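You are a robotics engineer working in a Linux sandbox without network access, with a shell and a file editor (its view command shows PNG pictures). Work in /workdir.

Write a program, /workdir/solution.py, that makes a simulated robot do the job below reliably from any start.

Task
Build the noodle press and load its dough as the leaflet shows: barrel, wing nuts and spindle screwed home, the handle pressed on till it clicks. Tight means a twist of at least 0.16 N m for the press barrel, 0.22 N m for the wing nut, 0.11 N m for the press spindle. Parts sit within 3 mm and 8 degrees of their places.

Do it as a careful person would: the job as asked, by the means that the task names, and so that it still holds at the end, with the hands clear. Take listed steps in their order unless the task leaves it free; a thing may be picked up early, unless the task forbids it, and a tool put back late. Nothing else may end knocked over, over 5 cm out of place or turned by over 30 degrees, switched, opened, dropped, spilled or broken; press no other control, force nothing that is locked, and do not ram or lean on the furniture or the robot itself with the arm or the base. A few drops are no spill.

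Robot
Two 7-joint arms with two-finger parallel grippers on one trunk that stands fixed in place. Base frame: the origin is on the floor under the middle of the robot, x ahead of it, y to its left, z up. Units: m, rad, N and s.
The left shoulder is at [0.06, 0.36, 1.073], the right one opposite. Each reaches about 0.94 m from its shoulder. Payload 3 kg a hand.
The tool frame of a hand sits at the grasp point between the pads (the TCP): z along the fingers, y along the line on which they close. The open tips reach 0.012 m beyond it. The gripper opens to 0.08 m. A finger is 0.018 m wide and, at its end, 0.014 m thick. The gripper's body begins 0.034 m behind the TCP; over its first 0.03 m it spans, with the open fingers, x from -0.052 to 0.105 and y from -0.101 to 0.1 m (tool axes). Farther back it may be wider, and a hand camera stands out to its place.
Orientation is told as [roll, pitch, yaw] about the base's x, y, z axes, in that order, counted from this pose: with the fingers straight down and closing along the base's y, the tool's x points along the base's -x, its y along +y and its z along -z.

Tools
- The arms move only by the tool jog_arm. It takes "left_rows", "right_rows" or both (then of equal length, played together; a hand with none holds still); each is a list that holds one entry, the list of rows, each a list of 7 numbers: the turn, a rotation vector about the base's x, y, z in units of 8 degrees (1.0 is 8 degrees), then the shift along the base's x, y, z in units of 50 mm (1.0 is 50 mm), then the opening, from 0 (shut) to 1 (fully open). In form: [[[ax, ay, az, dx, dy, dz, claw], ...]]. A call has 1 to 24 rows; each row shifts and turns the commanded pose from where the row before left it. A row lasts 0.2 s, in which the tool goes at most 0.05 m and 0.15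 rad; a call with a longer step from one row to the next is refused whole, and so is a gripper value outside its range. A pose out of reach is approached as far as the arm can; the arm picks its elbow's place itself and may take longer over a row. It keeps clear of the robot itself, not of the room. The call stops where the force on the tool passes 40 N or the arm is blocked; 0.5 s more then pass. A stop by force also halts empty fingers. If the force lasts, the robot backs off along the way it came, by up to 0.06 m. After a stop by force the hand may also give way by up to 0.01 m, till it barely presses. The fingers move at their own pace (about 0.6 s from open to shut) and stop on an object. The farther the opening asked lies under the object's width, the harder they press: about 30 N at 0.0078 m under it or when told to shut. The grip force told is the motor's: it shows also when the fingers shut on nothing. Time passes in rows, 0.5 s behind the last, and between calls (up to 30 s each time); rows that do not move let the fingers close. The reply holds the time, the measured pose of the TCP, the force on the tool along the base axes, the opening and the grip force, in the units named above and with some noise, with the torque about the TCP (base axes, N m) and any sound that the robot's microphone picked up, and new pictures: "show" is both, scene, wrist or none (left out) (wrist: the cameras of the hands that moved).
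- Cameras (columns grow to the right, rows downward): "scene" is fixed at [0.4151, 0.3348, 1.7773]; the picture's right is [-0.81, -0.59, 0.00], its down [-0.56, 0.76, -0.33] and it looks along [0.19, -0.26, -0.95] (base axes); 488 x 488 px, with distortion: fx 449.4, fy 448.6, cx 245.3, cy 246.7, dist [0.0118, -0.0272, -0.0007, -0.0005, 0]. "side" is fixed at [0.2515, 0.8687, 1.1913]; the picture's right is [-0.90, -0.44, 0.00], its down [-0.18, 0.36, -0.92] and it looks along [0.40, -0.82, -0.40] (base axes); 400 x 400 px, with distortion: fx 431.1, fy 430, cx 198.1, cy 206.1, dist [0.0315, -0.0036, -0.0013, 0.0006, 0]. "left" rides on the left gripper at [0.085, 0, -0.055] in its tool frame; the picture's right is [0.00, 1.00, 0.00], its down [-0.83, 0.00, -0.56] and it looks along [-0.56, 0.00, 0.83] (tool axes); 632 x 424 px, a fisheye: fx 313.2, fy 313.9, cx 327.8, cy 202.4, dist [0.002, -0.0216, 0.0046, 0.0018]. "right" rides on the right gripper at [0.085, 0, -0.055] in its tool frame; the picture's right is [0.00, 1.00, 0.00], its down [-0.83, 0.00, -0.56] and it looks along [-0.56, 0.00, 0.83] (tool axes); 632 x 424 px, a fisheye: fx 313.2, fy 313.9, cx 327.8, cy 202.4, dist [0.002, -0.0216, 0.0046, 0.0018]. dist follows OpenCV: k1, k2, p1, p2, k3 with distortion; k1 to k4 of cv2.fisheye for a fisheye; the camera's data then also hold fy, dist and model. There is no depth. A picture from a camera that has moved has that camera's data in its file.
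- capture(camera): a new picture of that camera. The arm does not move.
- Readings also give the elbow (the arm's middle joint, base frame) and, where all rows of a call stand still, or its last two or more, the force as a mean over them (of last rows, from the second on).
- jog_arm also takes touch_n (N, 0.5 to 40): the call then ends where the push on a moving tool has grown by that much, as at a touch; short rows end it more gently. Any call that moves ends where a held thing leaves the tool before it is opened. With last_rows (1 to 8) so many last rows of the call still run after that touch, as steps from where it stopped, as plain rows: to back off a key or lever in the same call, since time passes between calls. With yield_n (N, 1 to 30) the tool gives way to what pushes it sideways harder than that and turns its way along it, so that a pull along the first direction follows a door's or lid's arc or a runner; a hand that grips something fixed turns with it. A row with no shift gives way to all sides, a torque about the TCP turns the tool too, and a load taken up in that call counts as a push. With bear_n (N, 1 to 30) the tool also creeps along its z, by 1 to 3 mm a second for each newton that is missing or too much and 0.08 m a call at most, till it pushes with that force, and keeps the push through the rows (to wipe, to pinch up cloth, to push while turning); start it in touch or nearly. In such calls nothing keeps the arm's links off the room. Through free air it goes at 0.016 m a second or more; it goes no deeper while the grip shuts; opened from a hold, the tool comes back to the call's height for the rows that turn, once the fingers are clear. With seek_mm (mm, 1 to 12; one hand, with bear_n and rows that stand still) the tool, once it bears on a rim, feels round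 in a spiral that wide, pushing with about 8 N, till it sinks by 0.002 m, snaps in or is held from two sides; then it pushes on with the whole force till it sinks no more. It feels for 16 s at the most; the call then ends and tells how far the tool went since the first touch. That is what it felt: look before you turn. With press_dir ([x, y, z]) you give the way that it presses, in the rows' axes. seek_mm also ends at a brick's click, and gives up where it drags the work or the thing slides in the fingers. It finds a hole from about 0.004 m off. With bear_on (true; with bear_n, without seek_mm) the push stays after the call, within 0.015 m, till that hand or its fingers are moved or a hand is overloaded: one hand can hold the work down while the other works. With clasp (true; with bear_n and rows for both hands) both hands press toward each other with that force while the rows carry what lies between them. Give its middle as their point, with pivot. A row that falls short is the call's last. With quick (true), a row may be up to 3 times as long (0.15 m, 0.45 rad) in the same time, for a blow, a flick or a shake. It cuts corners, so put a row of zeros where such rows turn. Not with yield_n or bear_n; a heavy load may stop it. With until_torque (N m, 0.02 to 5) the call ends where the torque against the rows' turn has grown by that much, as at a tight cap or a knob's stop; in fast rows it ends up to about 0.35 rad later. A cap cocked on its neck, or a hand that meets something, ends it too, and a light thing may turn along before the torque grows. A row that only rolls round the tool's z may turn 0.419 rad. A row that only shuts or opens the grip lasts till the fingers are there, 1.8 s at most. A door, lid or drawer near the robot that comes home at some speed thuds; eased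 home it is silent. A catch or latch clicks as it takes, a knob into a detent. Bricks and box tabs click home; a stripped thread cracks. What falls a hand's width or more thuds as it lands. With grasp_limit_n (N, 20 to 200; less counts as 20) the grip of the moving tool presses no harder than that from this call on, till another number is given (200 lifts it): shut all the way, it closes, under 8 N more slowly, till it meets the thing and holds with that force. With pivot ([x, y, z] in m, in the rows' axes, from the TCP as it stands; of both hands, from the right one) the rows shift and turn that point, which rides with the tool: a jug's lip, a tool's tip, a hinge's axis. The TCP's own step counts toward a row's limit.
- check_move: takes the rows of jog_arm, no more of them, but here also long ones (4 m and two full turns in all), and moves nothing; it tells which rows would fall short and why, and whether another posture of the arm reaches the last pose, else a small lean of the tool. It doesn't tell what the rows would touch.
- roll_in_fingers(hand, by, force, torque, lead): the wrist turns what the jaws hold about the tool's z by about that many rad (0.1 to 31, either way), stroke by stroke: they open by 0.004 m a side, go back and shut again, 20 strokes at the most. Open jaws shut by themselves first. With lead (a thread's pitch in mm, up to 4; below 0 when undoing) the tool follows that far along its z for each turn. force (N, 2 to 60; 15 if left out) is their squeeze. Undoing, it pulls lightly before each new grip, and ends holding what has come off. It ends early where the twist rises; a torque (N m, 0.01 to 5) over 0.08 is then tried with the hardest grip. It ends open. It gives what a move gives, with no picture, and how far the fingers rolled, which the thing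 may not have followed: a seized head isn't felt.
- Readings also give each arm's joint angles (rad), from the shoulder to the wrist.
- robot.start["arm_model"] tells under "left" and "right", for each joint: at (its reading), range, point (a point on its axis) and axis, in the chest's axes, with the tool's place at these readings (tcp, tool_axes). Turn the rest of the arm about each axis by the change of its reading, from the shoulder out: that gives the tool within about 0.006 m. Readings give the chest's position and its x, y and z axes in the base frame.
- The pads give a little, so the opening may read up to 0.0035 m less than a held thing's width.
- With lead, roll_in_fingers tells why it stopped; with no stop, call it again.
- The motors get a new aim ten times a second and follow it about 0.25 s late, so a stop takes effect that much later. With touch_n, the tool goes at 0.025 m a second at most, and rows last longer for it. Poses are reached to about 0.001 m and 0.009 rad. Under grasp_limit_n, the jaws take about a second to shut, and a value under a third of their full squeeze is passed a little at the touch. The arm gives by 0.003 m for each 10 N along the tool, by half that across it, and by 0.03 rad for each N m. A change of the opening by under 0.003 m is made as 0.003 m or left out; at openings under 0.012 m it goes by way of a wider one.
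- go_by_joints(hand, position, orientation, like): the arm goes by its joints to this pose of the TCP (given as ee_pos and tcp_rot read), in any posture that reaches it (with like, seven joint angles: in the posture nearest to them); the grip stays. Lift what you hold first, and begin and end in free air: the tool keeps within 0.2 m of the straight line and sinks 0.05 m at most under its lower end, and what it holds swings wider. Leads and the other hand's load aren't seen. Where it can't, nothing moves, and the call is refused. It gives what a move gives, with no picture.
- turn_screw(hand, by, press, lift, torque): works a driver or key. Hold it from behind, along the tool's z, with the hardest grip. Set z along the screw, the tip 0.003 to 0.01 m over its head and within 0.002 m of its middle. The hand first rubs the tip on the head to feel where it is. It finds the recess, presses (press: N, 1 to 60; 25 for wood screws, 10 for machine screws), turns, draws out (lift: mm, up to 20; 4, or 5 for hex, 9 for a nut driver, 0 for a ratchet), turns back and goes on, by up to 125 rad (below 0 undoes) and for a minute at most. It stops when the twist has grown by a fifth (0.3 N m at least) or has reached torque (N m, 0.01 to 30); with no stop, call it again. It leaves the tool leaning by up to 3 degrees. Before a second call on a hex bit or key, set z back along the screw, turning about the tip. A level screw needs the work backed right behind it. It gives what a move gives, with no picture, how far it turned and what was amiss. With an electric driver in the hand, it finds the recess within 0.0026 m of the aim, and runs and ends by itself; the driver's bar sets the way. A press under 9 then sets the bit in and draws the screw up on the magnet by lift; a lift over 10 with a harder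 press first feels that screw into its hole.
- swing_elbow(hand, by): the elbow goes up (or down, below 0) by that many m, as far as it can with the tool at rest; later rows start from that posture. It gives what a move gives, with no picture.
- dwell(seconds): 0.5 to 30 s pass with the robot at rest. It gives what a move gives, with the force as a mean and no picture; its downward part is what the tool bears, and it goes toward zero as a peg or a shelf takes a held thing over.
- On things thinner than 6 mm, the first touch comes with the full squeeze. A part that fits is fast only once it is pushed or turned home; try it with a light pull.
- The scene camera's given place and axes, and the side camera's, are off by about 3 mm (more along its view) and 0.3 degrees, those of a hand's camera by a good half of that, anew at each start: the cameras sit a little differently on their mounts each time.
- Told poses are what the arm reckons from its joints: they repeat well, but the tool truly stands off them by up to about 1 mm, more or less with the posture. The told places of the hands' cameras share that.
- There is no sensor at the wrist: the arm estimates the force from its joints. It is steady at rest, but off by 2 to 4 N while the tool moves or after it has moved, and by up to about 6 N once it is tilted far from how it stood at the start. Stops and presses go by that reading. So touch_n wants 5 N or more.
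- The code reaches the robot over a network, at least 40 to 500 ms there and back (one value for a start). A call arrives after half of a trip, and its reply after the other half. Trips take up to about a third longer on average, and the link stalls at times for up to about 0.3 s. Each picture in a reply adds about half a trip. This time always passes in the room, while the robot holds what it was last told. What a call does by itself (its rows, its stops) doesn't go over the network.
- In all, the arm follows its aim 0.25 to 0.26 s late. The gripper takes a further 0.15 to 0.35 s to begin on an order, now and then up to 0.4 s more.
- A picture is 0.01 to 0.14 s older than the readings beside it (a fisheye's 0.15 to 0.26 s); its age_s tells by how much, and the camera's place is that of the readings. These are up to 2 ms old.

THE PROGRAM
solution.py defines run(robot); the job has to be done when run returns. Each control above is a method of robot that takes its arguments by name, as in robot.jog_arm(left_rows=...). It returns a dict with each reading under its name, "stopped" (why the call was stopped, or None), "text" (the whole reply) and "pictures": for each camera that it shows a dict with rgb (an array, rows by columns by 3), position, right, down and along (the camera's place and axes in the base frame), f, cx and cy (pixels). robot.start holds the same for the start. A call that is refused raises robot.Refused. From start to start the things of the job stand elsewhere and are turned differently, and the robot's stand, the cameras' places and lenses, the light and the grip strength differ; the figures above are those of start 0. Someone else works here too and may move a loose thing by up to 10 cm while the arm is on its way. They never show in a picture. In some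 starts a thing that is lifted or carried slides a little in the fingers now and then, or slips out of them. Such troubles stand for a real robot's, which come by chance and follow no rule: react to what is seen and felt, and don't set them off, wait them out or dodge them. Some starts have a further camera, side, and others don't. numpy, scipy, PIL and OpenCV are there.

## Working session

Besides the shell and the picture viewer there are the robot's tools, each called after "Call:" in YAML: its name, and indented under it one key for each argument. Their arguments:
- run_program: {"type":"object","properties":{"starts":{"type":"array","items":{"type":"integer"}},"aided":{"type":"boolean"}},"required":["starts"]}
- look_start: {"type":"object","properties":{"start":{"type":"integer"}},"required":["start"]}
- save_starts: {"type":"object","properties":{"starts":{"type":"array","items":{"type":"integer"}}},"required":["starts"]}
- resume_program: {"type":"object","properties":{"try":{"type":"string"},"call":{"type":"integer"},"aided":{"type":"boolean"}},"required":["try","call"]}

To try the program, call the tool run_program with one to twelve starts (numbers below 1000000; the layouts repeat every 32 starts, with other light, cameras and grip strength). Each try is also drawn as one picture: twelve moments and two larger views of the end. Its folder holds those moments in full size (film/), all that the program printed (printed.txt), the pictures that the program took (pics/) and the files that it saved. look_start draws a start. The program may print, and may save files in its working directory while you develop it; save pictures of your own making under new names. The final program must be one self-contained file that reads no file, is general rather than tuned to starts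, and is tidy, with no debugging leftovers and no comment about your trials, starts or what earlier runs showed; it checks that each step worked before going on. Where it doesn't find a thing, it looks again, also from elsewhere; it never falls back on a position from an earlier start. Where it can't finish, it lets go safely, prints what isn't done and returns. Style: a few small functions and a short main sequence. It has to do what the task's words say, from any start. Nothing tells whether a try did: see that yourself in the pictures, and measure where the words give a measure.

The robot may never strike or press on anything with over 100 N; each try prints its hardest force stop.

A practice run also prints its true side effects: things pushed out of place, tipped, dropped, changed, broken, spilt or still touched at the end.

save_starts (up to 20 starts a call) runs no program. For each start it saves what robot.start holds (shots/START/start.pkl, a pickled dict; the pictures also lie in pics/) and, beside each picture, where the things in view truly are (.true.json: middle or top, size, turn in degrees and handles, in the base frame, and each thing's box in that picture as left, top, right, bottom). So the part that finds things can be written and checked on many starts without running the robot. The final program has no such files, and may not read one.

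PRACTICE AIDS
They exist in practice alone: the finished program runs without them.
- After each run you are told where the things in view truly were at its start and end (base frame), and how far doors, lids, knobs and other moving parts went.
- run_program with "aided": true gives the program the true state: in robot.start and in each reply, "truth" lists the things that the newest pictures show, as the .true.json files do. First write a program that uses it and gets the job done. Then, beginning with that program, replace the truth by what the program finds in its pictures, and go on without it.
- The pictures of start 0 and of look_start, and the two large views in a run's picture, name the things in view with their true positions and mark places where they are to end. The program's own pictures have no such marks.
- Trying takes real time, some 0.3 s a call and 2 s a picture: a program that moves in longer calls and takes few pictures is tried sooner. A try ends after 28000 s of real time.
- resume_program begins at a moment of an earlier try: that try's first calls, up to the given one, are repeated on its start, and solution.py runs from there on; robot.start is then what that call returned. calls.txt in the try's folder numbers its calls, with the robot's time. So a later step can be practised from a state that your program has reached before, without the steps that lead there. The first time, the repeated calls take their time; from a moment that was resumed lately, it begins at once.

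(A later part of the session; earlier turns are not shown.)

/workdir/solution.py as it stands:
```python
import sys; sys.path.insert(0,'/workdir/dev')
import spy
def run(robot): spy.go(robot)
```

```bash
cd /workdir; grep -v 'screw left' runs/025_start0/log.txt | cut -c1-260
```

```text
#15 18s     survey doug[599,-192,744] pist[598,-285,744] brid[570,421,753] hand[792,-256,744] doug[602,-116,744] nut[688,-280,744] barr[712,262,744] disc[612,245,753] crad[584,164,747] spin[713,-205,744] nut[688,-116,744] stan[747,67,740] bowl[730,396,744] spa
#15 18s carry_stand [-70.0, -30.0, 0.0]
#23 48s     carry_stand ['stand'] 0.57 d [-3.9, 0.0, 0.0][0.0, 0.0, 0.0]
#56 111s     survey stan[676,37,740] doug[599,-192,744] brid[570,420,752] pist[598,-284,744] barr[712,262,744] disc[612,245,753] crad[584,164,747] doug[602,-116,744] nut[689,-115,744] bowl[730,396,744] hand[792,-255,744] spac[794,-110,744] spin[713,-205,744] s
#67 142s     calibrate left mount [-0.1, 0.9, -1.9, 4.2, -0.2, -0.4] stand [676.2, 34.2, 739.9][0.0, 0.0, 91.7]
#80 161s     calibrate right mount [0.5, 1.3, -0.3, 0.8, -1.8, -1.4] stand [675.7, 36.2, 739.9][0.0, 0.0, 91.5]
#96 180s     survey stan[676,34,740] doug[599,-192,744] pist[599,-284,744] brid[569,421,751] barr[711,262,744] nut[689,-115,744] disc[611,244,753] spin[714,-205,744] hand[793,-255,744] nut[689,-280,744] doug[600,-116,744] crad[583,163,747] spac[794,-110,744] s
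#96 180s do bowl on its ring
#100 202s     locate bowl [729.9, 395.9, 744.0][0.0, 0.0, 0.0] 0.70
#102 204s     locate bowl [729.8, 395.9, 744.0][0.0, 0.0, 0.0] 0.65
#109 215s     close True w 0.0019 g 30.1 open 0.000 z 772.3
#115 229s     measure_hold ['bowl'] 0.60 d [-0.7, -0.9, -0.2][1.0, -1.1, 0.9]
#115 229s     measure_stand ['stand'] 0.47 d [0.1, 0.1, 0.0][0.0, 0.0, 0.2]
#118 234s     lower left [634.1, 26.3, 780.2] F [-0.1, 2.0, -1.6] Tz 0.1 w 0.0019 g 30.2 stopped in row 10 (left hand): TOUCH 
#118 234s     lower True [-0.4, -0.4, 12.2][-0.0, -0.2, -129.8] F [-0.1, 2.0, -1.6]
#122 240s     inspect ['bowl'] 0.82 d [-1.3, 0.8, 1.4][0.0, 0.0, 0.0]
#122 240s do cradle over the posts
#127 249s     locate cradle [582.8, 163.4, 748.8][5.9, -3.8, 25.4] 0.75
#129 252s     locate cradle [582.8, 163.5, 748.9][5.9, -3.8, 25.4] 0.70
#136 262s     close True w 0.0657 g 30.0 open 0.000 z 769.5
#142 272s     measure_hold ['cradle'] 0.60 d [0.7, -0.7, -0.4][-0.3, 0.4, 0.1]
#142 272s     measure_stand ['stand'] 0.69 d [-0.4, 0.3, 0.0][0.0, 0.0, -0.0]
#147 281s     lower left [676.5, 34.8, 929.1] F [-0.1, 1.6, -2.4] Tz 0.26 w 0.0657 g 30.3 stopped in row 13 (left hand): TOUCH 
#148 292s     lower left [675.9, 35.8, 848.8] F [2.1, 1.9, -1.9] Tz 0.26 w 0.0657 g 30.2 None 
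#149 296s     lower left [675.9, 36.1, 821.5] F [0.5, 2.0, -2.5] Tz 0.11 w 0.0657 g 29.7 stopped in row 17 (left hand): TOUCH 
#149 296s     lower True [0.9, 0.1, 61.2][-0.2, 0.1, 0.2] F [0.5, 2.0, -2.5]
#153 301s     inspect ['cradle'] 0.72 d [0.9, -0.1, 0.4][0.0, 0.0, 0.0]
#153 301s do disc in the cradle
#158 309s     locate disc [611.5, 243.8, 753.0][0.0, 0.0, 0.0] 0.86
#160 312s     locate disc [611.6, 243.7, 753.0][0.0, 0.0, 0.0] 0.75
#167 323s     close True w 0.0513 g 29.9 open 0.000 z 765.8
#173 334s     measure_hold ['disc'] 0.88 d [0.3, -1.1, -0.9][0.0, -0.2, -0.0]
#173 334s     measure_stand ['stand'] 0.62 d [-0.2, 0.1, 0.0][0.0, 0.0, 0.1]
#178 342s     lower left [677.0, 34.5, 831.9] F [-0.2, 3.0, 0.2] Tz 0.1 w 0.0513 g 30.1 stopped in row 7 (left hand): TOUCH 
#178 342s     lower True [-0.4, 0.1, 80.1][0.1, -0.5, -105.2] F [-0.2, 3.0, 0.2]
#182 347s     inspect ['disc'] 0.94 d [2.1, -1.2, -2.5][0.0, 0.0, -0.0]
#182 347s do barrel screwed in
#187 353s     locate barrel [711.0, 261.9, 744.0][0.0, 0.0, 0.0] 0.66
#189 355s     locate barrel [711.4, 261.9, 744.0][0.0, 0.0, 0.0] 0.57
#196 367s     close True w 0.0549 g 29.6 open 0.000 z 800.7
#202 376s     measure_hold ['barrel'] 0.46 d [0.1, -0.6, -0.3][0.6, -1.2, 0.1]
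#202 376s     measure_stand ['stand'] 0.75 d [-0.3, 0.3, 0.0][0.0, 0.0, 0.2]
#207 384s     lower left [677.1, 35.0, 874.1] F [0.4, 2.6, -3.7] Tz 0.07 w 0.0549 g 29.7 stopped in row 7 (left hand): TOUCH 
#207 384s     lower True [-0.4, -0.5, 77.8][-0.5, -0.1, -122.0] F [0.4, 2.6, -3.7]
#448 731s     screw z 870.8 Tz -0.08
#452 737s     inspect ['barrel'] 0.22 d [0.1, -0.2, -0.1][0.0, 0.0, 0.0]
#452 737s do first lump of dough
#458 747s     locate dough [599.6, -191.5, 744.0][0.0, 0.0, 0.0] 0.64
#460 749s     locate dough [599.8, -191.8, 744.0][0.0, 0.0, 0.0] 0.58
#464 755s     close right [599.2, -191.8, 765.4] F [-1.0, 1.3, 0.7] Tz -0.05 w 0.0401 g 0.9 stopped in row 2 (right hand): the held thing left the tool 
#464 755s     close True w 0.0401 g 0.9 open 0.040 z 765.4
#470 766s     measure_hold ['dough'] 0.60 d [-1.5, 0.2, 2.5][-0.8, -10.1, -0.4]
#470 766s     measure_stand ['stand'] 0.09 d [-0.0, -0.1, 0.0][0.0, 0.0, 1.1]
#475 774s     lower True [0.1, 0.4, 122.6][-0.3, 0.0, -74.8] F [-1.2, 0.8, -0.2]
#479 778s     inspect ['dough'] 0.26 d [-0.1, -1.2, -0.7][0.0, 0.0, -0.0]
#479 778s do second lump of dough
#484 786s     locate dough [599.7, -116.8, 744.0][0.0, 0.0, 0.0] 0.61
#486 788s     locate dough [599.6, -116.5, 744.0][0.0, 0.0, 0.0] 0.58
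#493 800s     close True w 0.0403 g 1.5 open 0.040 z 765.1
#497 805s !! do the dough left the fingers
#513 825s     survey stan[676,34,740] pist[599,-285,744] brid[568,421,751] doug[600,-118,744] hand[793,-255,744] spin[714,-205,744] nut[689,-280,744] nut[689,-115,744] spac[794,-165,744] spac[794,-110,744]
#513 825s do second lump of dough
#517 841s     locate dough [599.1, -116.2, 744.0][0.0, 0.0, 0.0] 0.64
#519 843s     locate dough [599.1, -116.2, 744.0][0.0, 0.0, 0.0] 0.61
#526 855s     close True w 0.0403 g 0.9 open 0.040 z 765.0
#532 866s     measure_hold ['dough'] 0.61 d [-1.8, 0.2, 2.8][-0.9, -10.2, -0.4]
#532 866s     measure_stand ['stand'] 0.08 d [0.2, 0.2, 0.0][0.0, 0.0, 0.3]
#537 874s     lower True [0.4, -0.2, 123.3][0.0, -0.1, -79.8] F [-1.7, 1.2, 0.1]
#541 878s     inspect ['dough'] 0.31 d [-0.1, -0.4, 0.9][0.0, 0.0, 0.0]
#541 878s do piston on the dough
#546 886s     locate piston [599.4, -284.7, 744.0][0.0, 0.0, 0.0] 0.64
#548 888s     locate piston [599.6, -284.6, 744.0][0.0, 0.0, 0.0] 0.61
#555 899s     close True w 0.0175 g 30.5 open 0.000 z 770.5
#561 911s     measure_hold ['piston'] 0.54 d [-0.8, 0.5, 1.2][0.8, -3.3, 0.0]
#561 911s     measure_stand ['stand'] 0.09 d [0.2, -1.0, 0.0][0.0, 0.0, -0.8]
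#566 918s     lower right [675.6, 35.9, 902.4] F [-2.7, 0.0, 3.9] Tz 0.07 w 0.0175 g 29.9 stopped in row 6 (right hand): TOUCH 
#567 935s     lower right [675.6, 36.9, 899.6] F [-1.9, 1.8, 6.7] Tz 0.11 w 0.0175 g 30.0 None 
#568 937s     lower right [676.1, 37.4, 899.6] F [-1.9, 1.3, 4.1] Tz -0.03 w 0.0175 g 29.8 stopped in row 4 (right hand): TOUCH 
#569 953s     lower right [676.5, 36.5, 898.1] F [-3.8, 0.2, 6.9] Tz 0.19 w 0.0175 g 30.1 None 
#570 955s     lower right [676.7, 37.4, 899.0] F [-0.8, 1.4, 3.2] Tz 0.0 w 0.0175 g 29.9 stopped in row 5 (right hand): TOUCH 
#571 972s     lower right [674.8, 37.1, 897.3] F [-1.7, 0.1, 5.5] Tz 0.08 w 0.0175 g 29.7 None 
#571 972s     lower False [2.1, 0.2, 129.6][-0.2, -0.3, -65.5] F [-1.7, 0.1, 5.5]
#574 975s     measure_hold ['piston'] 0.56 d [0.5, -0.1, -2.6][0.1, -4.5, 0.0]
#574 975s     measure_stand ['stand'] 0.08 d [-0.5, -0.4, 0.0][0.0, 0.0, 0.5]
#579 982s     lower right [675.8, 35.3, 899.5] F [-1.6, 1.9, 3.5] Tz -0.01 w 0.0175 g 30.5 stopped in row 6 (right hand): TOUCH 
#580 999s     lower right [675.3, 36.0, 897.6] F [-1.1, 2.1, 5.6] Tz 0.0 w 0.0175 g 29.9 None 
#581 1000s     lower right [674.9, 35.6, 898.5] F [-1.7, 1.9, 5.4] Tz 0.15 w 0.0175 g 29.8 stopped in row 4 (right hand): TOUCH 
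#582 1017s     lower right [674.9, 36.6, 897.1] F [-2.2, 0.9, 5.9] Tz 0.01 w 0.0175 g 29.8 None 
#583 1018s     lower right [675.5, 36.3, 898.3] F [-1.4, 1.0, 4.1] Tz 0.17 w 0.0175 g 29.7 stopped in row 4 (right hand): TOUCH 
#584 1035s     lower right [675.3, 38.1, 897.2] F [-1.4, -1.1, 5.5] Tz -0.06 w 0.0175 g 30.3 None 
#584 1035s     lower False [2.8, -0.2, 132.2][-0.2, -0.0, -65.8] F [-1.4, -1.1, 5.5]
#587 1038s     measure_hold ['piston'] 0.54 d [0.3, 0.2, -0.1][0.6, -1.6, 0.5]
#587 1038s     measure_stand ['stand'] 0.09 d [0.0, 1.1, 0.0][0.0, 0.0, 0.8]
#592 1046s     lower right [675.5, 35.2, 898.9] F [-0.4, 2.9, 4.6] Tz 0.1 w 0.0175 g 30.0 stopped in row 6 (right hand): TOUCH 
#593 1062s     lower right [677.2, 34.4, 897.3] F [-2.7, 1.9, 6.0] Tz 0.03 w 0.0175 g 29.8 None 
#594 1064s     lower right [677.9, 33.9, 898.4] F [0.3, 0.7, 4.3] Tz 0.05 w 0.0175 g 30.3 stopped in row 4 (right hand): TOUCH 
#595 1081s     lower right [678.8, 32.6, 897.1] F [-1.7, 2.3, 6.2] Tz 0.22 w 0.0175 g 29.5 None 
#596 1082s     lower right [679.0, 31.8, 898.3] F [-1.2, 2.8, 4.4] Tz 0.03 w 0.0175 g 29.5 stopped in row 4 (right hand): TOUCH 
#597 1099s     lower right [681.1, 30.7, 897.2] F [-1.3, 2.2, 5.4] Tz 0.09 w 0.0175 g 29.2 None 
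#597 1099s     lower False [-4.8, -5.4, 132.3][-0.0, -0.0, -65.5] F [-1.3, 2.2, 5.4]
#598 1100s lay_down piston
#602 1113s     lay_down right [500.2, -150.2, 765.2] F [-2.7, 0.2, 0.0] Tz 0.06 w 0.0175 g 30.3 stopped in row 22 (right hand): TOUCH 
#605 1118s !! do the piston does not go into its place
#621 1137s     survey stan[676,34,740] brid[568,421,752] pist[497,-152,744] spin[714,-205,744] hand[794,-255,744] nut[689,-115,744] nut[689,-280,744] spac[794,-165,744] spac[794,-110,744]
#621 1137s do piston on the dough
#625 1150s     locate piston [496.2, -153.5, 744.0][0.0, 0.0, 0.0] 0.45
#627 1152s     locate piston [498.0, -151.5, 740.0][0.0, 0.0, 0.0] 0.60
#634 1163s     close True w 0.0175 g 29.7 open 0.000 z 767.0
#640 1174s     measure_hold ['piston'] 0.69 d [-2.2, 0.1, 1.6][0.2, 0.4, -0.0]
#640 1174s     measure_stand ['stand'] 0.07 d [-0.3, -0.5, 0.0][0.0, 0.0, -0.2]
#645 1181s     lower right [674.1, 33.9, 904.1] F [-1.6, 0.4, 3.0] Tz 0.07 w 0.0175 g 29.9 stopped in row 4 (right hand): TOUCH 
#646 1198s     lower right [674.2, 33.5, 899.6] F [-2.4, 1.1, 5.1] Tz 0.07 w 0.0175 g 30.4 None 
#647 1199s     lower right [674.4, 34.2, 901.4] F [-1.6, 0.1, 3.2] Tz 0.24 w 0.0175 g 29.7 stopped in row 3 (right hand): TOUCH 
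#648 1216s     lower right [675.2, 33.1, 898.9] F [-5.2, 0.0, 6.7] Tz 0.21 w 0.0175 g 30.3 None 
#649 1218s     lower right [675.5, 33.4, 900.4] F [-3.6, 1.5, 3.5] Tz 0.12 w 0.0175 g 30.5 stopped in row 4 (right hand): TOUCH 
#650 1234s     lower right [675.2, 34.5, 898.4] F [-1.8, -2.0, 5.7] Tz 0.04 w 0.0175 g 29.9 None 
#650 1234s     lower False [0.4, -1.3, 129.8][0.2, 0.1, -80.5] F [-1.8, -2.0, 5.7]
#653 1237s     measure_hold ['piston'] 0.58 d [1.3, 0.4, -2.4][0.6, -5.8, -0.2]
#653 1237s     measure_stand ['stand'] 0.07 d [0.5, -0.7, 0.0][0.0, 0.0, 0.2]
#657 1243s     lower right [675.8, 34.6, 899.3] F [-1.6, 1.2, 2.8] Tz 0.15 w 0.0175 g 30.2 stopped in row 7 (right hand): TOUCH 
#658 1260s     lower right [676.5, 33.7, 896.9] F [-3.3, 0.9, 6.2] Tz 0.09 w 0.0175 g 30.2 None 
#659 1262s     lower right [676.8, 34.0, 898.8] F [-2.4, 0.1, 3.7] Tz 0.04 w 0.0175 g 29.8 stopped in row 3 (right hand): TOUCH 
#660 1278s     lower right [677.3, 33.7, 897.0] F [-2.3, 1.0, 7.0] Tz 0.11 w 0.0175 g 30.2 None 
#661 1280s     lower right [678.0, 33.9, 898.1] F [-2.6, 0.9, 3.9] Tz 0.04 w 0.0175 g 29.7 stopped in row 4 (right hand): TOUCH 
#662 1297s     lower right [678.5, 36.3, 896.7] F [0.3, -0.9, 6.1] Tz -0.02 w 0.0175 g 30.0 None 
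#662 1297s     lower False [1.7, -3.8, 130.7][0.1, -0.4, -79.4] F [0.3, -0.9, 6.1]
#665 1300s     measure_hold ['piston'] 0.61 d [-0.1, -0.1, -0.7][-0.3, -0.7, -0.2]
#665 1300s     measure_stand ['stand'] 0.08 d [0.1, -0.7, 0.0][0.0, 0.0, 0.5]
#669 1306s     lower right [675.6, 34.9, 898.6] F [-2.7, 1.2, 4.3] Tz 0.05 w 0.0175 g 30.7 stopped in row 8 (right hand): TOUCH 
#670 1323s     lower right [675.9, 34.9, 896.7] F [-2.2, 0.5, 5.2] Tz 0.04 w 0.0175 g 29.8 None 
#671 1324s     lower right [676.2, 35.0, 898.4] F [-1.3, 0.3, 2.0] Tz 0.06 w 0.0175 g 29.7 stopped in row 4 (right hand): TOUCH 
#672 1341s     lower right [677.2, 34.8, 896.4] F [-3.9, 1.5, 4.8] Tz 0.09 w 0.0175 g 30.0 None 
#673 1343s     lower right [677.6, 35.2, 897.9] F [-3.0, 0.1, 2.7] Tz 0.08 w 0.0175 g 30.1 stopped in row 5 (right hand): TOUCH 
#674 1360s     lower right [677.3, 35.2, 896.6] F [-2.6, 2.0, 6.1] Tz -0.01 w 0.0175 g 29.9 None 
#674 1360s     lower False [0.6, -2.6, 131.3][0.2, -0.1, -79.4] F [-2.6, 2.0, 6.1]
#675 1361s lay_down piston
#679 1374s     lay_down right [499.3, -226.6, 764.2] F [-3.9, 0.7, -1.0] Tz 0.14 w 0.0175 g 30.2 stopped in row 22 (right hand): TOUCH 
#682 1378s !! do the piston does not go into its place
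#698 1398s     survey stan[676,34,740] brid[568,421,753] pist[499,-226,744] nut[689,-115,744] nut[689,-280,744] hand[794,-256,744] spin[714,-205,744] spac[794,-165,744] spac[794,-110,744]
#698 1398s do piston on the dough
#702 1414s     locate piston [497.8, -226.7, 744.0][0.0, 0.0, 0.0] 0.43
#704 1416s     locate piston [498.8, -226.2, 740.0][0.0, 0.0, 0.0] 0.60
#708 1424s     close True w 0.0175 g 30.7 open 0.000 z 767.1
#714 1435s     measure_hold ['piston'] 0.52 d [-0.7, 0.4, 0.7][0.9, -2.9, 0.0]
#714 1435s     measure_stand ['stand'] 0.10 d [-0.3, -1.2, 0.0][0.0, 0.0, -1.5]
#719 1442s     lower right [675.5, 34.8, 901.6] F [-2.8, 0.6, 1.5] Tz 0.05 w 0.0175 g 29.6 stopped in row 6 (right hand): TOUCH 
#720 1459s     lower right [676.4, 34.8, 898.8] F [-2.7, 1.8, 5.7] Tz 0.06 w 0.0175 g 30.4 None 
#721 1460s     lower right [676.6, 34.9, 900.2] F [-1.4, 1.8, 3.1] Tz -0.01 w 0.0175 g 29.7 stopped in row 4 (right hand): TOUCH 
#722 1477s     lower right [676.5, 34.9, 898.5] F [-2.8, 1.5, 6.5] Tz -0.05 w 0.0175 g 30.0 None 
#723 1479s     lower right [677.6, 34.9, 899.8] F [-1.6, 1.3, 3.0] Tz 0.11 w 0.0175 g 30.3 stopped in row 4 (right hand): TOUCH 
#724 1496s     lower right [677.1, 33.9, 898.0] F [-1.9, 1.7, 5.7] Tz 0.06 w 0.0175 g 29.2 None 
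#724 1496s     lower False [-1.1, -1.9, 130.2][0.4, -0.0, -76.1] F [-1.9, 1.7, 5.7]
#727 1498s     measure_hold ['piston'] 0.57 d [0.6, 0.1, -1.7][-0.1, -5.3, -0.1]
#727 1498s     measure_stand ['stand'] 0.08 d [-0.6, -1.0, 0.0][0.0, 0.0, -0.2]
#732 1506s     lower right [675.6, 34.5, 899.8] F [-2.1, 1.4, 2.9] Tz -0.03 w 0.0175 g 29.8 stopped in row 6 (right hand): TOUCH 
#733 1522s     lower right [676.4, 35.1, 897.4] F [-2.7, 1.7, 4.4] Tz 0.08 w 0.0175 g 30.0 None 
#734 1524s     lower right [677.3, 34.7, 898.5] F [-1.8, 0.6, 3.4] Tz 0.09 w 0.0175 g 30.3 stopped in row 4 (right hand): TOUCH 
#735 1541s     lower right [677.1, 35.1, 897.1] F [-1.6, 0.8, 5.3] Tz 0.08 w 0.0175 g 29.4 None 
#736 1542s     lower right [678.2, 35.4, 898.3] F [-0.5, 0.6, 3.8] Tz 0.18 w 0.0175 g 29.9 stopped in row 4 (right hand): TOUCH 
#737 1559s     lower right [677.3, 33.7, 896.7] F [-2.3, 2.0, 4.9] Tz 0.06 w 0.0175 g 29.8 None 
#737 1559s     lower False [-1.3, -1.8, 130.7][0.6, -0.1, -73.8] F [-2.3, 2.0, 4.9]
#740 1562s     measure_hold ['piston'] 0.52 d [0.4, 0.1, -1.0][-0.9, -1.7, -0.9]
#740 1562s     measure_stand ['stand'] 0.07 d [0.1, 0.2, 0.0][0.0, 0.0, 0.2]
#744 1568s     lower right [675.9, 36.2, 901.0] F [-1.2, 1.6, 2.3] Tz -0.01 w 0.0175 g 30.1 stopped in row 5 (right hand): TOUCH 
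#745 1585s     lower right [676.1, 37.0, 897.3] F [-1.8, 0.8, 5.4] Tz 0.13 w 0.0175 g 29.8 None 
#746 1586s     lower right [677.1, 37.2, 898.7] F [-0.8, 1.5, 3.6] Tz 0.07 w 0.0175 g 30.2 stopped in row 4 (right hand): TOUCH 
#747 1603s     lower right [675.7, 36.2, 897.4] F [0.4, 0.8, 4.8] Tz 0.21 w 0.0175 g 30.5 None 
#748 1605s     lower right [676.3, 36.0, 898.9] F [0.3, 1.6, 4.1] Tz 0.04 w 0.0175 g 29.6 stopped in row 4 (right hand): TOUCH 
#749 1621s     lower right [676.9, 37.4, 897.5] F [-3.0, 0.5, 5.1] Tz 0.09 w 0.0175 g 30.2 None 
#749 1621s     lower False [2.1, -1.3, 132.6][0.1, 0.1, -74.1] F [-3.0, 0.5, 5.1]
#750 1623s lay_down piston
#754 1636s     lay_down right [624.6, -375.2, 765.1] F [-1.4, 0.9, -1.0] Tz 0.08 w 0.0175 g 29.9 stopped in row 23 (right hand): TOUCH 
#757 1640s !! do the piston does not go into its place
#773 1660s     survey stan[676,34,740] brid[569,422,750] nut[689,-115,744] spin[714,-205,744] hand[794,-255,744] spac[794,-165,744] nut[690,-279,744] spac[795,-109,744] pist[622,-373,744]
#773 1660s do piston on the dough
#777 1675s     locate piston [622.5, -374.6, 744.0][0.0, 0.0, 0.0] 0.38
#779 1677s     locate piston [624.2, -374.7, 740.0][0.0, 0.0, 0.0] 0.54
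#784 1686s     close True w 0.0173 g 29.5 open 0.000 z 766.4
#790 1698s     measure_hold ['piston'] 0.51 d [-0.7, 0.4, 0.9][0.1, -2.1, -0.0]
#790 1698s     measure_stand ['stand'] 0.08 d [0.9, -0.7, 0.0][0.0, 0.0, -0.3]
#793 1703s     lower right [676.4, 35.0, 901.9] F [-2.1, -0.5, 1.9] Tz 0.13 w 0.0175 g 30.1 stopped in row 6 (right hand): TOUCH 
#794 1720s     lower right [675.3, 34.4, 898.7] F [-1.4, -0.8, 5.6] Tz 0.17 w 0.0175 g 30.1 None 
#795 1721s     lower right [675.9, 34.6, 899.4] F [-1.8, 0.3, 4.0] Tz 0.15 w 0.0175 g 30.1 stopped in row 3 (right hand): TOUCH 
#796 1738s     lower right [675.8, 33.4, 898.1] F [-1.0, 1.5, 4.0] Tz -0.06 w 0.0175 g 29.8 None 
#797 1739s     lower right [676.4, 33.1, 899.3] F [-1.7, 1.1, 1.9] Tz 0.14 w 0.0175 g 30.4 stopped in row 4 (right hand): TOUCH 
#798 1756s     lower right [676.5, 32.1, 897.5] F [-1.3, 2.3, 4.2] Tz 0.0 w 0.0175 g 30.0 None 
#798 1756s     lower False [-2.8, -1.2, 130.2][0.4, -0.5, -53.7] F [-1.3, 2.3, 4.2]
#801 1759s     measure_hold ['piston'] 0.61 d [0.6, 0.0, -1.7][-0.5, -5.4, -0.2]
#801 1759s     measure_stand ['stand'] 0.07 d [-0.4, 0.6, 0.0][0.0, 0.0, -0.0]
#806 1766s     lower right [675.9, 35.3, 899.8] F [-1.3, 1.1, 2.2] Tz 0.07 w 0.0175 g 30.5 stopped in row 6 (right hand): TOUCH 
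#807 1783s     lower right [675.4, 36.1, 897.0] F [-2.0, 0.5, 5.8] Tz 0.12 w 0.0175 g 30.0 None 
#808 1785s     lower right [675.9, 35.4, 898.0] F [-1.4, 1.9, 3.7] Tz 0.1 w 0.0175 g 29.4 stopped in row 4 (right hand): TOUCH 
#809 1802s     lower right [676.5, 36.4, 896.9] F [-3.2, 1.7, 4.7] Tz 0.21 w 0.0175 g 29.7 None 
#810 1803s     lower right [677.7, 36.0, 897.9] F [-2.8, 0.9, 3.0] Tz 0.08 w 0.0175 g 29.6 stopped in row 4 (right hand): TOUCH 
#811 1820s     lower right [676.2, 37.1, 897.0] F [0.2, 0.5, 5.8] Tz 0.0 w 0.0175 g 30.3 None 
#811 1820s     lower False [1.8, -0.8, 131.5][0.1, -0.3, -53.5] F [0.2, 0.5, 5.8]
#814 1823s     measure_hold ['piston'] 0.53 d [-0.2, -0.1, -0.5][0.0, -0.3, 0.0]
#814 1823s     measure_stand ['stand'] 0.07 d [0.0, 0.6, 0.0][0.0, 0.0, 0.2]
#818 1829s     lower right [675.6, 35.7, 900.3] F [-2.6, 1.9, 2.7] Tz 0.12 w 0.0175 g 30.2 stopped in row 6 (right hand): TOUCH 
#819 1846s     lower right [675.0, 36.0, 896.9] F [-2.1, 1.4, 5.1] Tz 0.03 w 0.0175 g 29.6 None 
#820 1847s     lower right [676.0, 35.5, 898.1] F [-2.1, 2.4, 3.7] Tz 0.19 w 0.0175 g 30.1 stopped in row 4 (right hand): TOUCH 
#821 1864s     lower right [676.3, 35.6, 896.6] F [-2.0, 2.9, 5.2] Tz 0.14 w 0.0175 g 29.9 None 
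#822 1865s     lower right [676.6, 36.2, 898.0] F [-2.5, 1.0, 3.3] Tz 0.11 w 0.0175 g 29.8 stopped in row 4 (right hand): TOUCH 
#823 1882s     lower right [676.3, 38.2, 897.3] F [-0.8, 0.4, 5.2] Tz 0.07 w 0.0175 g 30.2 None 
#823 1882s     lower False [3.0, -1.3, 132.2][0.1, -0.5, -56.5] F [-0.8, 0.4, 5.2]
#824 1884s lay_down piston
#828 1897s     lay_down right [499.8, -150.5, 764.3] F [-2.5, -0.2, -0.1] Tz 0.17 w 0.0175 g 30.4 stopped in row 23 (right hand): TOUCH 
#831 1901s !! do the piston does not go into its place
#847 1923s     survey stan[676,34,740] brid[568,421,752] nut[689,-116,744] hand[793,-255,744] nut[689,-280,744] spin[714,-205,744] spac[794,-165,744] pist[498,-151,744] spac[794,-110,744]
#847 1923s do piston on the dough
#851 1936s     locate piston [497.2, -152.8, 744.0][0.0, 0.0, 0.0] 0.44
#853 1938s     locate piston [499.2, -150.6, 740.0][0.0, 0.0, 0.0] 0.59
#857 1946s     close True w 0.0175 g 30.2 open 0.000 z 767.5
#863 1957s     measure_hold ['piston'] 0.53 d [-0.8, 0.4, 0.2][-0.0, -2.2, 0.1]
#863 1957s     measure_stand ['stand'] 0.08 d [-0.3, -0.2, 0.0][0.0, 0.0, 0.2]
#868 1964s     lower right [676.6, 35.3, 904.6] F [-2.0, -0.2, 1.4] Tz 0.05 w 0.0175 g 30.0 stopped in row 4 (right hand): TOUCH 
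#869 1980s     lower right [676.8, 35.6, 899.1] F [-3.1, 2.4, 6.1] Tz 0.1 w 0.0175 g 30.4 None 
#870 1982s     lower right [677.2, 35.1, 900.6] F [-1.2, 1.3, 3.5] Tz 0.06 w 0.0175 g 30.3 stopped in row 4 (right hand): TOUCH 
#871 1999s     lower right [678.1, 36.2, 898.8] F [-3.6, 0.5, 4.2] Tz 0.07 w 0.0175 g 30.8 None 
#872 2000s     lower right [678.3, 36.4, 899.9] F [-1.8, 0.5, 2.7] Tz 0.03 w 0.0175 g 30.1 stopped in row 4 (right hand): TOUCH 
#873 2017s     lower right [677.5, 34.8, 897.9] F [-1.3, 2.5, 6.1] Tz 0.09 w 0.0175 g 30.3 None 
#873 2017s     lower False [-0.8, -1.7, 130.2][0.4, -0.2, -79.3] F [-1.3, 2.5, 6.1]
#876 2020s     measure_hold ['piston'] 0.54 d [0.9, -0.3, -1.9][-0.5, -5.2, -0.3]
#876 2020s     measure_stand ['stand'] 0.08 d [-0.2, -0.2, 0.0][0.0, 0.0, 0.0]
#881 2027s     lower right [676.7, 36.7, 901.5] F [-1.2, 1.5, 1.6] Tz -0.01 w 0.0175 g 30.1 stopped in row 5 (right hand): TOUCH 
#882 2044s     lower right [676.7, 37.2, 896.9] F [-1.5, 0.3, 5.9] Tz 0.08 w 0.0175 g 29.8 None 
#883 2045s     lower right [676.7, 37.7, 899.0] F [-1.1, 1.7, 2.5] Tz 0.06 w 0.0175 g 29.9 stopped in row 4 (right hand): TOUCH 
#884 2062s     lower right [676.5, 38.7, 896.7] F [-1.4, -1.3, 5.4] Tz 0.06 w 0.0175 g 29.7 None 
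#885 2063s     lower right [677.0, 39.4, 898.4] F [-1.0, 0.0, 3.1] Tz 0.21 w 0.0175 g 29.9 stopped in row 4 (right hand): TOUCH 
#886 2080s     lower right [676.1, 39.0, 896.9] F [-1.0, -0.6, 4.2] Tz 0.03 w 0.0175 g 30.3 None 
#886 2080s     lower False [2.7, -0.0, 131.2][0.2, 0.0, -79.9] F [-1.0, -0.6, 4.2]
#889 2083s     measure_hold ['piston'] 0.54 d [0.0, -0.1, -0.8][-0.2, -1.0, -0.2]
#889 2083s     measure_stand ['stand'] 0.09 d [-1.0, -0.7, 0.0][0.0, 0.0, -1.4]
#892 2088s     lower right [675.9, 36.8, 901.5] F [-1.1, 2.2, 1.6] Tz -0.03 w 0.0175 g 29.9 stopped in row 4 (right hand): TOUCH 
#893 2104s     lower right [674.2, 36.9, 897.0] F [-2.6, 1.1, 4.5] Tz 0.05 w 0.0175 g 30.1 None 
#894 2106s     lower right [674.9, 37.3, 898.4] F [-2.3, 1.5, 3.7] Tz 0.11 w 0.0175 g 29.9 stopped in row 4 (right hand): TOUCH 
#895 2122s     lower right [675.8, 38.3, 896.9] F [-2.3, 0.7, 6.0] Tz 0.18 w 0.0175 g 30.1 None 
#896 2124s     lower right [676.4, 38.7, 897.9] F [-3.3, 1.3, 3.7] Tz 0.07 w 0.0175 g 29.6 stopped in row 3 (right hand): TOUCH 
#897 2141s     lower right [676.3, 40.0, 896.8] F [-1.0, -0.5, 6.3] Tz 0.02 w 0.0175 g 30.2 None 
#897 2141s     lower False [3.7, -0.5, 131.9][0.2, -0.3, -79.3] F [-1.0, -0.5, 6.3]
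#898 2142s lay_down piston
#902 2156s     lay_down right [501.0, -224.2, 764.7] F [-0.8, -0.5, -0.1] Tz -0.01 w 0.0175 g 29.9 stopped in row 24 (right hand): TOUCH 
#905 2160s !! do the piston does not go into its place
#921 2180s     survey stan[676,34,740] brid[569,421,752] nut[689,-280,744] pist[499,-225,744] hand[793,-255,744] nut[689,-115,744] spin[714,-205,744] spac[794,-165,744] spac[794,-110,744]
#921 2180s END real 12245s
```

```bash
cd /workdir; for d in runs/0*; do s=$(stat -c %Y $d/solution.py 2>/dev/null); p=$(stat -c %Y $d/printed.txt 2>/dev/null); e=$(stat -c %Y $d); echo "$d real_prog=$((p-s)) real_all=$((e-s)) first=$(head -1 $d/calls.txt | cut -c1-30) last=$(tail -1 $d/calls.txt) pics=$(ls $d/pics/*.png 2>/dev/null| wc -l)"; done; nproc; uptime
```

```text
runs/003_start5 real_prog=109 real_all=125 first=1 1.6 s jog_arm last=30 26.5 s capture pics=18
runs/004_start5 real_prog=703 real_all=728 first=1 1.3 s jog_arm last=166 205.4 s capture pics=37
runs/005_start5 real_prog=235 real_all=282 first=1 2.0 s jog_arm last=33 69.7 s jog_arm pics=10
runs/006_start4 real_prog=66 real_all=105 first=1 0.2 s check_move last=12 18.9 s jog_arm pics=7
runs/006_start5 real_prog=344 real_all=359 first=1 3.4 s jog_arm last=59 101.0 s capture pics=17
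runs/007_start5 real_prog=475 real_all=530 first=1 1.4 s jog_arm last=105 162.9 s jog_arm pics=17
runs/008_start5 real_prog=459 real_all=547 first=1 1.4 s jog_arm last=109 153.7 s capture pics=22
runs/009_start5 real_prog=872 real_all=979 first=1 1.4 s jog_arm last=156 237.2 s capture pics=11
runs/010_start5 real_prog=854 real_all=886 first=1 1.4 s jog_arm last=247 367.5 s jog_arm pics=17
runs/011_start5 real_prog=556 real_all=582 first=1 1.4 s jog_arm last=275 403.5 s capture pics=2
runs/012_start5 real_prog=367 real_all=386 first=1 1.8 s jog_arm last=67 83.6 s capture pics=7
runs/013_start5 real_prog=263 real_all=279 first=1 1.8 s jog_arm last=48 57.9 s capture pics=12
runs/014_start5 real_prog=1296 real_all=1410 first=1 1.4 s jog_arm last=321 482.6 s jog_arm pics=22
runs/015_start5 real_prog=809 real_all=893 first=1 1.4 s jog_arm last=326 488.6 s jog_arm pics=4
runs/016_start5 real_prog=490 real_all=579 first=1 1.4 s jog_arm last=373 556.9 s capture pics=8
runs/017_start5 real_prog=546 real_all=634 first=1 1.4 s jog_arm last=393 576.9 s capture pics=4
runs/018_start5 real_prog=41 real_all=67 first=1 1.4 s jog_arm last=155 238.4 s jog_arm pics=0
runs/019_start5 real_prog=243 real_all=272 first=1 1.4 s jog_arm last=193 265.7 s jog_arm pics=13
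runs/020_start5 real_prog=1320 real_all=1438 first=1 1.4 s jog_arm last=491 730.5 s capture pics=21
runs/021_start5 real_prog=1120 real_all=1235 first=1 1.4 s jog_arm last=469 729.3 s capture pics=25
runs/022_start5 real_prog=2081 real_all=2170 first=1 1.4 s jog_arm last=578 889.0 s jog_arm pics=22
runs/023_start5 real_prog=1144 real_all=1202 first=1 1.4 s jog_arm last=635 946.0 s capture pics=19
runs/024_start0 real_prog=26 real_all=39 first=1 1.8 s go_by_joints last=12 11.1 s capture pics=10
runs/024_start1 real_prog=29 real_all=44 first=1 1.9 s go_by_joints last=12 13.3 s capture pics=10
runs/024_start10 real_prog=28 real_all=40 first=1 2.2 s go_by_joints last=12 15.9 s capture pics=10
runs/024_start11 real_prog=28 real_all=41 first=1 1.8 s go_by_joints last=12 12.1 s capture pics=10
runs/024_start2 real_prog=29 real_all=41 first=1 1.8 s go_by_joints last=12 13.5 s capture pics=10
runs/024_start3 real_prog=23 real_all=34 first=1 1.9 s go_by_joints last=12 11.0 s capture pics=10
runs/024_start4 real_prog=34 real_all=47 first=1 2.6 s go_by_joints last=12 16.1 s capture pics=10
runs/024_start5 real_prog=25 real_all=36 first=1 2.0 s go_by_joints last=12 11.6 s capture pics=10
runs/024_start6 real_prog=24 real_all=39 first=1 1.7 s go_by_joints last=12 10.8 s capture pics=10
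runs/024_start7 real_prog=29 real_all=44 first=1 1.9 s go_by_joints last=12 12.8 s capture pics=10
runs/024_start8 real_prog=22 real_all=32 first=1 1.9 s go_by_joints last=12 9.9 s capture pics=10
runs/024_start9 real_prog=24 real_all=36 first=1 1.6 s go_by_joints last=12 10.1 s capture pics=10
runs/025_start0 real_prog=12246 real_all=12342 first=1 1.3 s jog_arm last=921 2180.7 s capture pics=119
runs/025_start1 real_prog=9450 real_all=9578 first=1 0.9 s jog_arm last=702 1802.1 s capture pics=99
2
 07:18:05 up 10:07,  0 users,  load average: 0.01, 0.01, 0.00
```

```bash
cd /workdir; grep -v 'screw left' runs/025_start1/log.txt | cut -c1-200 | sed -n 1,75p; grep 'screw left' runs/025_start1/log.txt | head -8 | cut -c1-220;  grep 'screw left' runs/025_start0/log.txt | head -8 | cut -c1-220
```

```text
#17 23s     survey nut[591,-118,744] spac[696,-113,744] nut[591,-282,744] hand[696,-257,744] doug[501,-194,744] spin[616,-207,744] brid[711,291,752] spac[696,-167,744] barr[602,278,744] bowl[600,414,7
#28 56s     calibrate left mount [0.9, 1.5, -0.1, 2.5, 1.3, 0.4] stand [661.0, 58.6, 740.0][0.0, 0.0, 114.0]
#41 76s     calibrate right mount [1.0, 1.1, -2.3, 5.7, 1.2, 0.6] stand [661.9, 57.8, 739.9][0.0, 0.0, 114.1]
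#57 99s     survey stan[661,59,740] nut[589,-116,744] spac[694,-111,744] spac[694,-166,744] doug[499,-193,744] nut[589,-281,744] barr[603,279,744] hand[694,-256,744] brid[712,293,752] spin[615,-206,74
#57 99s do bowl on its ring
#61 122s     locate bowl [600.7, 414.2, 744.0][0.0, 0.0, 0.0] 0.57
#63 124s     locate bowl [600.5, 414.4, 744.0][0.0, 0.0, 0.0] 0.54
#70 136s     close True w 0.0019 g 32.9 open 0.000 z 772.4
#76 150s     measure_hold ['bowl'] 0.50 d [-0.7, -0.4, -0.1][0.0, -0.8, 0.5]
#76 150s     measure_stand ['stand'] 0.44 d [-0.1, -0.4, 0.0][0.0, 0.0, 0.3]
#81 160s     lower left [625.3, 34.5, 780.4] F [0.0, 0.9, 1.8] Tz 0.21 w 0.0019 g 33.0 stopped in row 9 (left hand): TOUCH 
#81 160s     lower True [-0.4, -0.8, 12.3][-0.0, -0.5, -140.0] F [0.0, 0.9, 1.8]
#85 166s     inspect ['bowl'] 0.63 d [-0.3, -0.6, -1.9][0.0, 0.0, -0.0]
#85 166s do cradle over the posts
#90 175s     locate cradle [473.9, 181.6, 746.3][-5.0, -1.6, 135.4] 0.39
#92 178s     locate cradle [473.5, 181.5, 747.0][-5.0, -1.9, 135.5] 0.34
#97 187s     pick left [472.4, 179.1, 772.2] F [0.3, 0.0, 1.4] Tz -0.05 w 0.0799 g 0.2 stopped in row 9 (left hand): TOUCH 
#99 190s     close True w 0.0650 g 33.0 open 0.000 z 772.4
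#105 200s     measure_hold ['cradle'] 0.29 d [-0.1, 0.3, 1.0][4.5, -2.3, -0.5]
#105 200s     measure_stand ['stand'] 0.80 d [0.4, -1.0, 0.0][0.0, 0.0, 0.0]
#112 222s     lower True [0.4, -0.7, 57.5][-0.0, 0.2, 0.2] F [2.8, 1.9, 2.2]
#116 228s     inspect ['cradle'] 0.56 d [-0.5, 0.0, 0.8][0.0, 0.0, -0.0]
#116 228s do disc in the cradle
#121 237s     locate disc [508.6, 244.9, 753.0][0.0, 0.0, 0.0] 0.83
#123 239s     locate disc [508.7, 244.9, 753.0][0.0, 0.0, 0.0] 0.64
#127 248s     close True w 0.0509 g 33.2 open 0.000 z 765.6
#133 260s     measure_hold ['disc'] 0.84 d [0.6, 0.1, -1.6][0.1, -0.3, 0.0]
#133 260s     measure_stand ['stand'] 0.66 d [0.1, 0.1, 0.0][0.0, 0.0, 0.4]
#135 265s     lower left [662.1, 57.8, 831.5] F [-0.4, 1.1, 1.3] Tz 0.1 w 0.0509 g 32.7 stopped in row 7 (left hand): TOUCH 
#135 265s     lower True [-0.3, -0.3, 80.6][-0.3, -0.3, -124.9] F [-0.4, 1.1, 1.3]
#139 270s     inspect ['disc'] 0.98 d [1.8, -0.9, -2.0][0.0, 0.0, -0.0]
#139 270s do barrel screwed in
#144 280s     locate barrel [604.0, 279.6, 744.0][0.0, 0.0, 0.0] 0.63
#146 282s     locate barrel [604.0, 279.6, 744.0][0.0, 0.0, 0.0] 0.56
#153 295s     close True w 0.0564 g 33.1 open 0.000 z 801.3
#159 307s     measure_hold ['barrel'] 0.56 d [-0.1, -0.0, -1.2][0.2, -0.2, -0.0]
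#159 307s     measure_stand ['stand'] 0.68 d [-0.2, 0.3, 0.0][0.0, 0.0, 0.3]
#161 311s     lower left [661.4, 58.5, 874.4] F [0.3, -1.0, -1.1] Tz 0.1 w 0.0564 g 33.3 stopped in row 7 (left hand): TOUCH 
#161 311s     lower True [0.0, -0.1, 78.3][-0.0, 0.1, -121.6] F [0.3, -1.0, -1.1]
#316 564s     screw z 872.0 Tz 0.57
#320 570s     inspect ['barrel'] 0.12 d [0.0, 0.1, 1.7][0.0, 0.0, -0.0]
#320 570s do first lump of dough
#326 580s     locate dough [500.7, -192.3, 744.0][0.0, 0.0, 0.0] 0.67
#328 582s     locate dough [500.8, -192.0, 744.0][0.0, 0.0, 0.0] 0.58
#331 590s     grip right [500.6, -192.0, 765.2] F [1.1, 0.5, 0.9] Tz 0.0 w 0.0391 g 1.4 stopped in row 1 (right hand): the held thing left the tool 
#332 592s     close True w 0.0391 g 1.4 open 0.040 z 765.2
#338 604s     measure_hold ['dough'] 0.46 d [-1.1, -0.2, 2.3][-0.3, -9.0, -0.1]
#338 604s     measure_stand ['stand'] 0.07 d [0.4, 0.4, 0.0][0.0, 0.0, -1.1]
#341 610s     lower True [-0.3, -0.3, 122.5][-0.1, -0.1, -80.0] F [1.6, 0.8, 1.1]
#345 615s     inspect ['dough'] 0.45 d [-0.1, 0.7, 0.1][0.0, 0.0, 0.0]
#345 615s do second lump of dough
#350 624s     locate dough [500.9, -117.1, 744.0][0.0, 0.0, 0.0] 0.67
#352 626s     locate dough [501.0, -116.9, 744.0][0.0, 0.0, 0.0] 0.58
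#358 637s     grip right [501.1, -117.2, 765.5] F [0.8, -0.7, -0.5] Tz 0.13 w 0.0396 g 2.5 stopped in row 1 (right hand): the held thing left the tool 
#359 640s     close True w 0.0394 g 1.3 open 0.040 z 765.5
#365 651s     measure_hold ['dough'] 0.47 d [-1.8, -0.8, 1.8][-0.3, -9.2, -0.1]
#365 651s     measure_stand ['stand'] 0.06 d [-1.3, 0.4, 0.0][0.0, 0.0, -0.2]
#370 660s     lower True [0.0, -0.2, 122.7][0.1, -0.2, -90.0] F [-0.1, -0.6, 0.1]
#374 665s     inspect ['dough'] 0.21 d [0.1, -0.1, -0.7][0.0, 0.0, -0.0]
#374 665s do piston on the dough
#379 674s     locate piston [500.4, -285.3, 744.0][0.0, 0.0, 0.0] 0.73
#381 677s     locate piston [500.7, -285.1, 744.0][0.0, 0.0, 0.0] 0.55
#388 689s     close True w 0.0173 g 33.3 open 0.000 z 771.1
#394 701s     measure_hold ['piston'] 0.57 d [-0.9, -0.5, -0.5][0.3, 0.3, 0.0]
#394 701s     measure_stand ['stand'] 0.05 d [-0.9, -0.0, 0.0][0.0, 0.0, 0.6]
#396 705s     lower right [661.6, 56.7, 898.5] F [1.1, -0.6, -0.2] Tz 0.06 w 0.0173 g 33.0 stopped in row 6 (right hand): TOUCH 
#397 722s     lower right [664.7, 57.2, 897.4] F [-0.9, 0.5, 5.6] Tz -0.03 w 0.0173 g 32.8 None 
#398 724s     lower right [664.7, 56.7, 897.5] F [0.8, 1.2, -0.3] Tz -0.04 w 0.0173 g 32.9 stopped in row 4 (right hand): TOUCH 
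#399 741s     lower right [667.8, 56.2, 896.3] F [-1.9, -0.1, 7.7] Tz 0.04 w 0.0173 g 32.8 None 
#400 743s     lower right [668.6, 56.5, 896.4] F [-0.6, 0.0, 1.0] Tz -0.02 w 0.0173 g 32.8 stopped in row 4 (right hand): TOUCH 
#401 760s     lower right [670.7, 54.1, 895.7] F [-0.2, 2.9, 4.3] Tz -0.03 w 0.0173 g 33.4 None 
#401 760s     lower False [-6.5, -7.9, 129.2][0.0, -0.3, -71.8] F [-0.2, 2.9, 4.3]
#404 764s     measure_hold ['piston'] 0.48 d [0.9, 0.5, -2.1][0.8, -1.6, -0.1]
#404 764s     measure_stand ['stand'] 0.07 d [0.7, -0.1, 0.0][0.0, 0.0, -0.5]
#409 772s     lower right [662.2, 56.5, 896.4] F [1.0, 0.2, 0.2] Tz -0.05 w 0.0173 g 33.1 stopped in row 6 (right hand): TOUCH 
#209 409s     screw left [660.8, 59.7, 868.9] F [0.2, 0.2, 0.6] Tz 0.16 w 0.0566 g 33.1 stopped in row 19 (left hand): the torque grew by the amount asked 
#215 418s     screw left [661.5, 58.5, 869.0] F [-0.8, -1.6, 0.5] Tz 0.26 w 0.0552 g 32.7 stopped in row 2 (left hand): the torque grew by the amount asked 
#217 421s     screw left [661.6, 58.6, 868.9] F [-0.7, 0.4, 0.0] Tz 0.12 w 0.0554 g 32.8 stopped in row 2 (left hand): the torque grew by the amount asked 
#219 424s     screw left [661.8, 58.7, 868.9] F [0.6, 0.2, 0.6] Tz 0.13 w 0.0557 g 32.3 stopped in row 2 (left hand): the torque grew by the amount asked 
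#221 426s     screw left [661.9, 58.7, 869.0] F [-0.4, 0.4, -0.4] Tz 0.02 w 0.0559 g 32.6 stopped in row 2 (left hand): the torque grew by the amount asked 
#223 429s     screw left [661.9, 58.7, 869.0] F [0.2, 0.2, 0.0] Tz 0.02 w 0.0562 g 32.9 stopped in row 3 (left hand): the torque grew by the amount asked 
#225 432s     screw left [662.0, 58.7, 869.0] F [0.2, -0.9, 0.2] Tz 0.1 w 0.0564 g 32.5 stopped in row 3 (left hand): the torque grew by the amount asked 
#227 435s     screw left [661.7, 58.6, 869.0] F [0.7, -0.3, 0.2] Tz 0.08 w 0.0566 g 33.1 stopped in row 3 (left hand): the torque grew by the amount asked 
#255 474s     screw left [676.4, 34.2, 869.1] F [-0.1, 0.9, -0.2] Tz -0.03 w 0.0564 g 29.9 stopped in row 19 (left hand): the torque grew by the amount asked 
#261 482s     screw left [676.2, 34.3, 868.2] F [-1.0, 2.5, -1.9] Tz 0.06 w 0.0549 g 27.3 stopped in row 3 (left hand): the torque grew by the amount asked 
#263 485s     screw left [676.4, 34.2, 868.1] F [1.2, 1.4, -1.9] Tz 0.01 w 0.0549 g 26.8 stopped in row 2 (left hand): the torque grew by the amount asked 
#265 487s     screw left [676.4, 34.3, 868.1] F [0.2, 2.3, 0.2] Tz 0.05 w 0.0553 g 28.0 stopped in row 3 (left hand): the torque grew by the amount asked 
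#267 490s     screw left [676.4, 34.4, 868.1] F [-0.6, 3.0, -2.1] Tz 0.11 w 0.0555 g 28.8 stopped in row 3 (left hand): the torque grew by the amount asked 
#269 492s     screw left [676.3, 34.3, 868.1] F [0.1, 2.0, -1.8] Tz 0.03 w 0.0559 g 29.4 stopped in row 3 (left hand): the torque grew by the amount asked 
#271 495s     screw left [676.2, 34.2, 868.1] F [-1.0, 3.4, -2.2] Tz -0.02 w 0.0562 g 30.0 stopped in row 3 (left hand): the torque grew by the amount asked 
#273 497s     screw left [676.3, 34.1, 868.1] F [-0.1, 2.0, -1.7] Tz -0.09 w 0.0564 g 29.5 stopped in row 3 (left hand): the torque grew by the amount asked 
```

```bash
cd /workdir; for d in runs/024* runs/025* runs/006*; do echo "$d $(stat -c %y $d/solution.py | cut -c12-19) $(stat -c %y $d/printed.txt| cut -c12-19) $(stat -c %y $d| cut -c12-19)"; done | sort -k2; ls -la --time-style=full-iso runs/025_start1/pics | head -8; cat runs/025_start1/pics/008_left.json; ps aux --sort=-%cpu | head
```

```text
runs/024_start7 03:27:29 03:27:58 03:28:13
runs/024_start6 03:27:30 03:27:54 03:28:09
runs/024_start11 03:27:30 03:27:58 03:28:11
runs/024_start1 03:27:30 03:27:59 03:28:14
runs/024_start0 03:27:55 03:28:21 03:28:34
runs/024_start9 03:27:57 03:28:21 03:28:33
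runs/024_start2 03:27:57 03:28:26 03:28:38
runs/024_start4 03:27:57 03:28:31 03:28:44
runs/024_start3 03:28:21 03:28:44 03:28:55
runs/024_start8 03:28:24 03:28:46 03:28:56
runs/024_start5 03:28:24 03:28:49 03:29:00
runs/024_start10 03:28:24 03:28:52 03:29:04
runs/025_start1 03:51:06 06:28:36 06:30:44
runs/025_start0 03:51:06 07:15:12 07:16:48
runs/006_start4 22:10:03 22:11:09 22:11:48
runs/006_start5 22:10:03 22:15:47 22:16:02
total 38104
drwxr-xr-x 2 agent agent  12288 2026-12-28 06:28:25.557678409 +0000 .
drwxr-xr-x 4 agent agent   4096 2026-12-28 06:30:44.503425609 +0000 ..
-rw-r--r-- 1 agent agent    272 1970-01-01 00:00:00.000000000 +0000 000_left.json
-rw-r--r-- 1 agent agent 396127 1970-01-01 00:00:00.000000000 +0000 000_left.png
-rw-r--r-- 1 agent agent    272 1970-01-01 00:00:00.000000000 +0000 000_right.json
-rw-r--r-- 1 agent agent 372022 1970-01-01 00:00:00.000000000 +0000 000_right.png
-rw-r--r-- 1 agent agent    279 1970-01-01 00:00:00.000000000 +0000 000_scene.json
{"position": [0.614, 0.3009, 1.1143], "right": [0.0022, 1.0, 0.0011], "down": [0.8253, -0.0024, 0.5648], "along": [0.5648, -0.0004, -0.8253], "f": 313.2, "cx": 327.8, "cy": 202.4, "fy": 313.9, "dist": [0.002, -0.0216, 0.0046, 0.0018], "model": "fisheye", "age_s": 0.258}USER       PID %CPU %MEM    VSZ   RSS TTY      STAT START   TIME COMMAND
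root         1  0.2  0.3  65512 13112 ?        S<Ll Dec27   1:29 /process_api --firecracker-init --addr 0.0.0.0:2024 --max-ws-buffer-size 32768 --block-local-connections --log-vsock-port 5002 --control-vsock-port 5001 --listen-vsock-port 2024 --tcp-readiness-only --auth-required
root      4188  0.1  0.0      0     0 ?        I    07:15   0:00 [kdamond.0]
root       929  0.0  0.0      0     0 ?        I    Dec27   0:02 [kworker/1:2-mm_percpu_wq]
root      3466  0.0  0.0      0     0 ?        I    03:20   0:01 [kworker/0:0-cgroup_pidlist_destroy]
root        41  0.0  0.0      0     0 ?        S    Dec27   0:01 [kcompactd0]
root        15  0.0  0.0      0     0 ?        I    Dec27   0:01 [rcu_preempt]
root        43  0.0  0.0      0     0 ?        SN   Dec27   0:00 [khugepaged]
```

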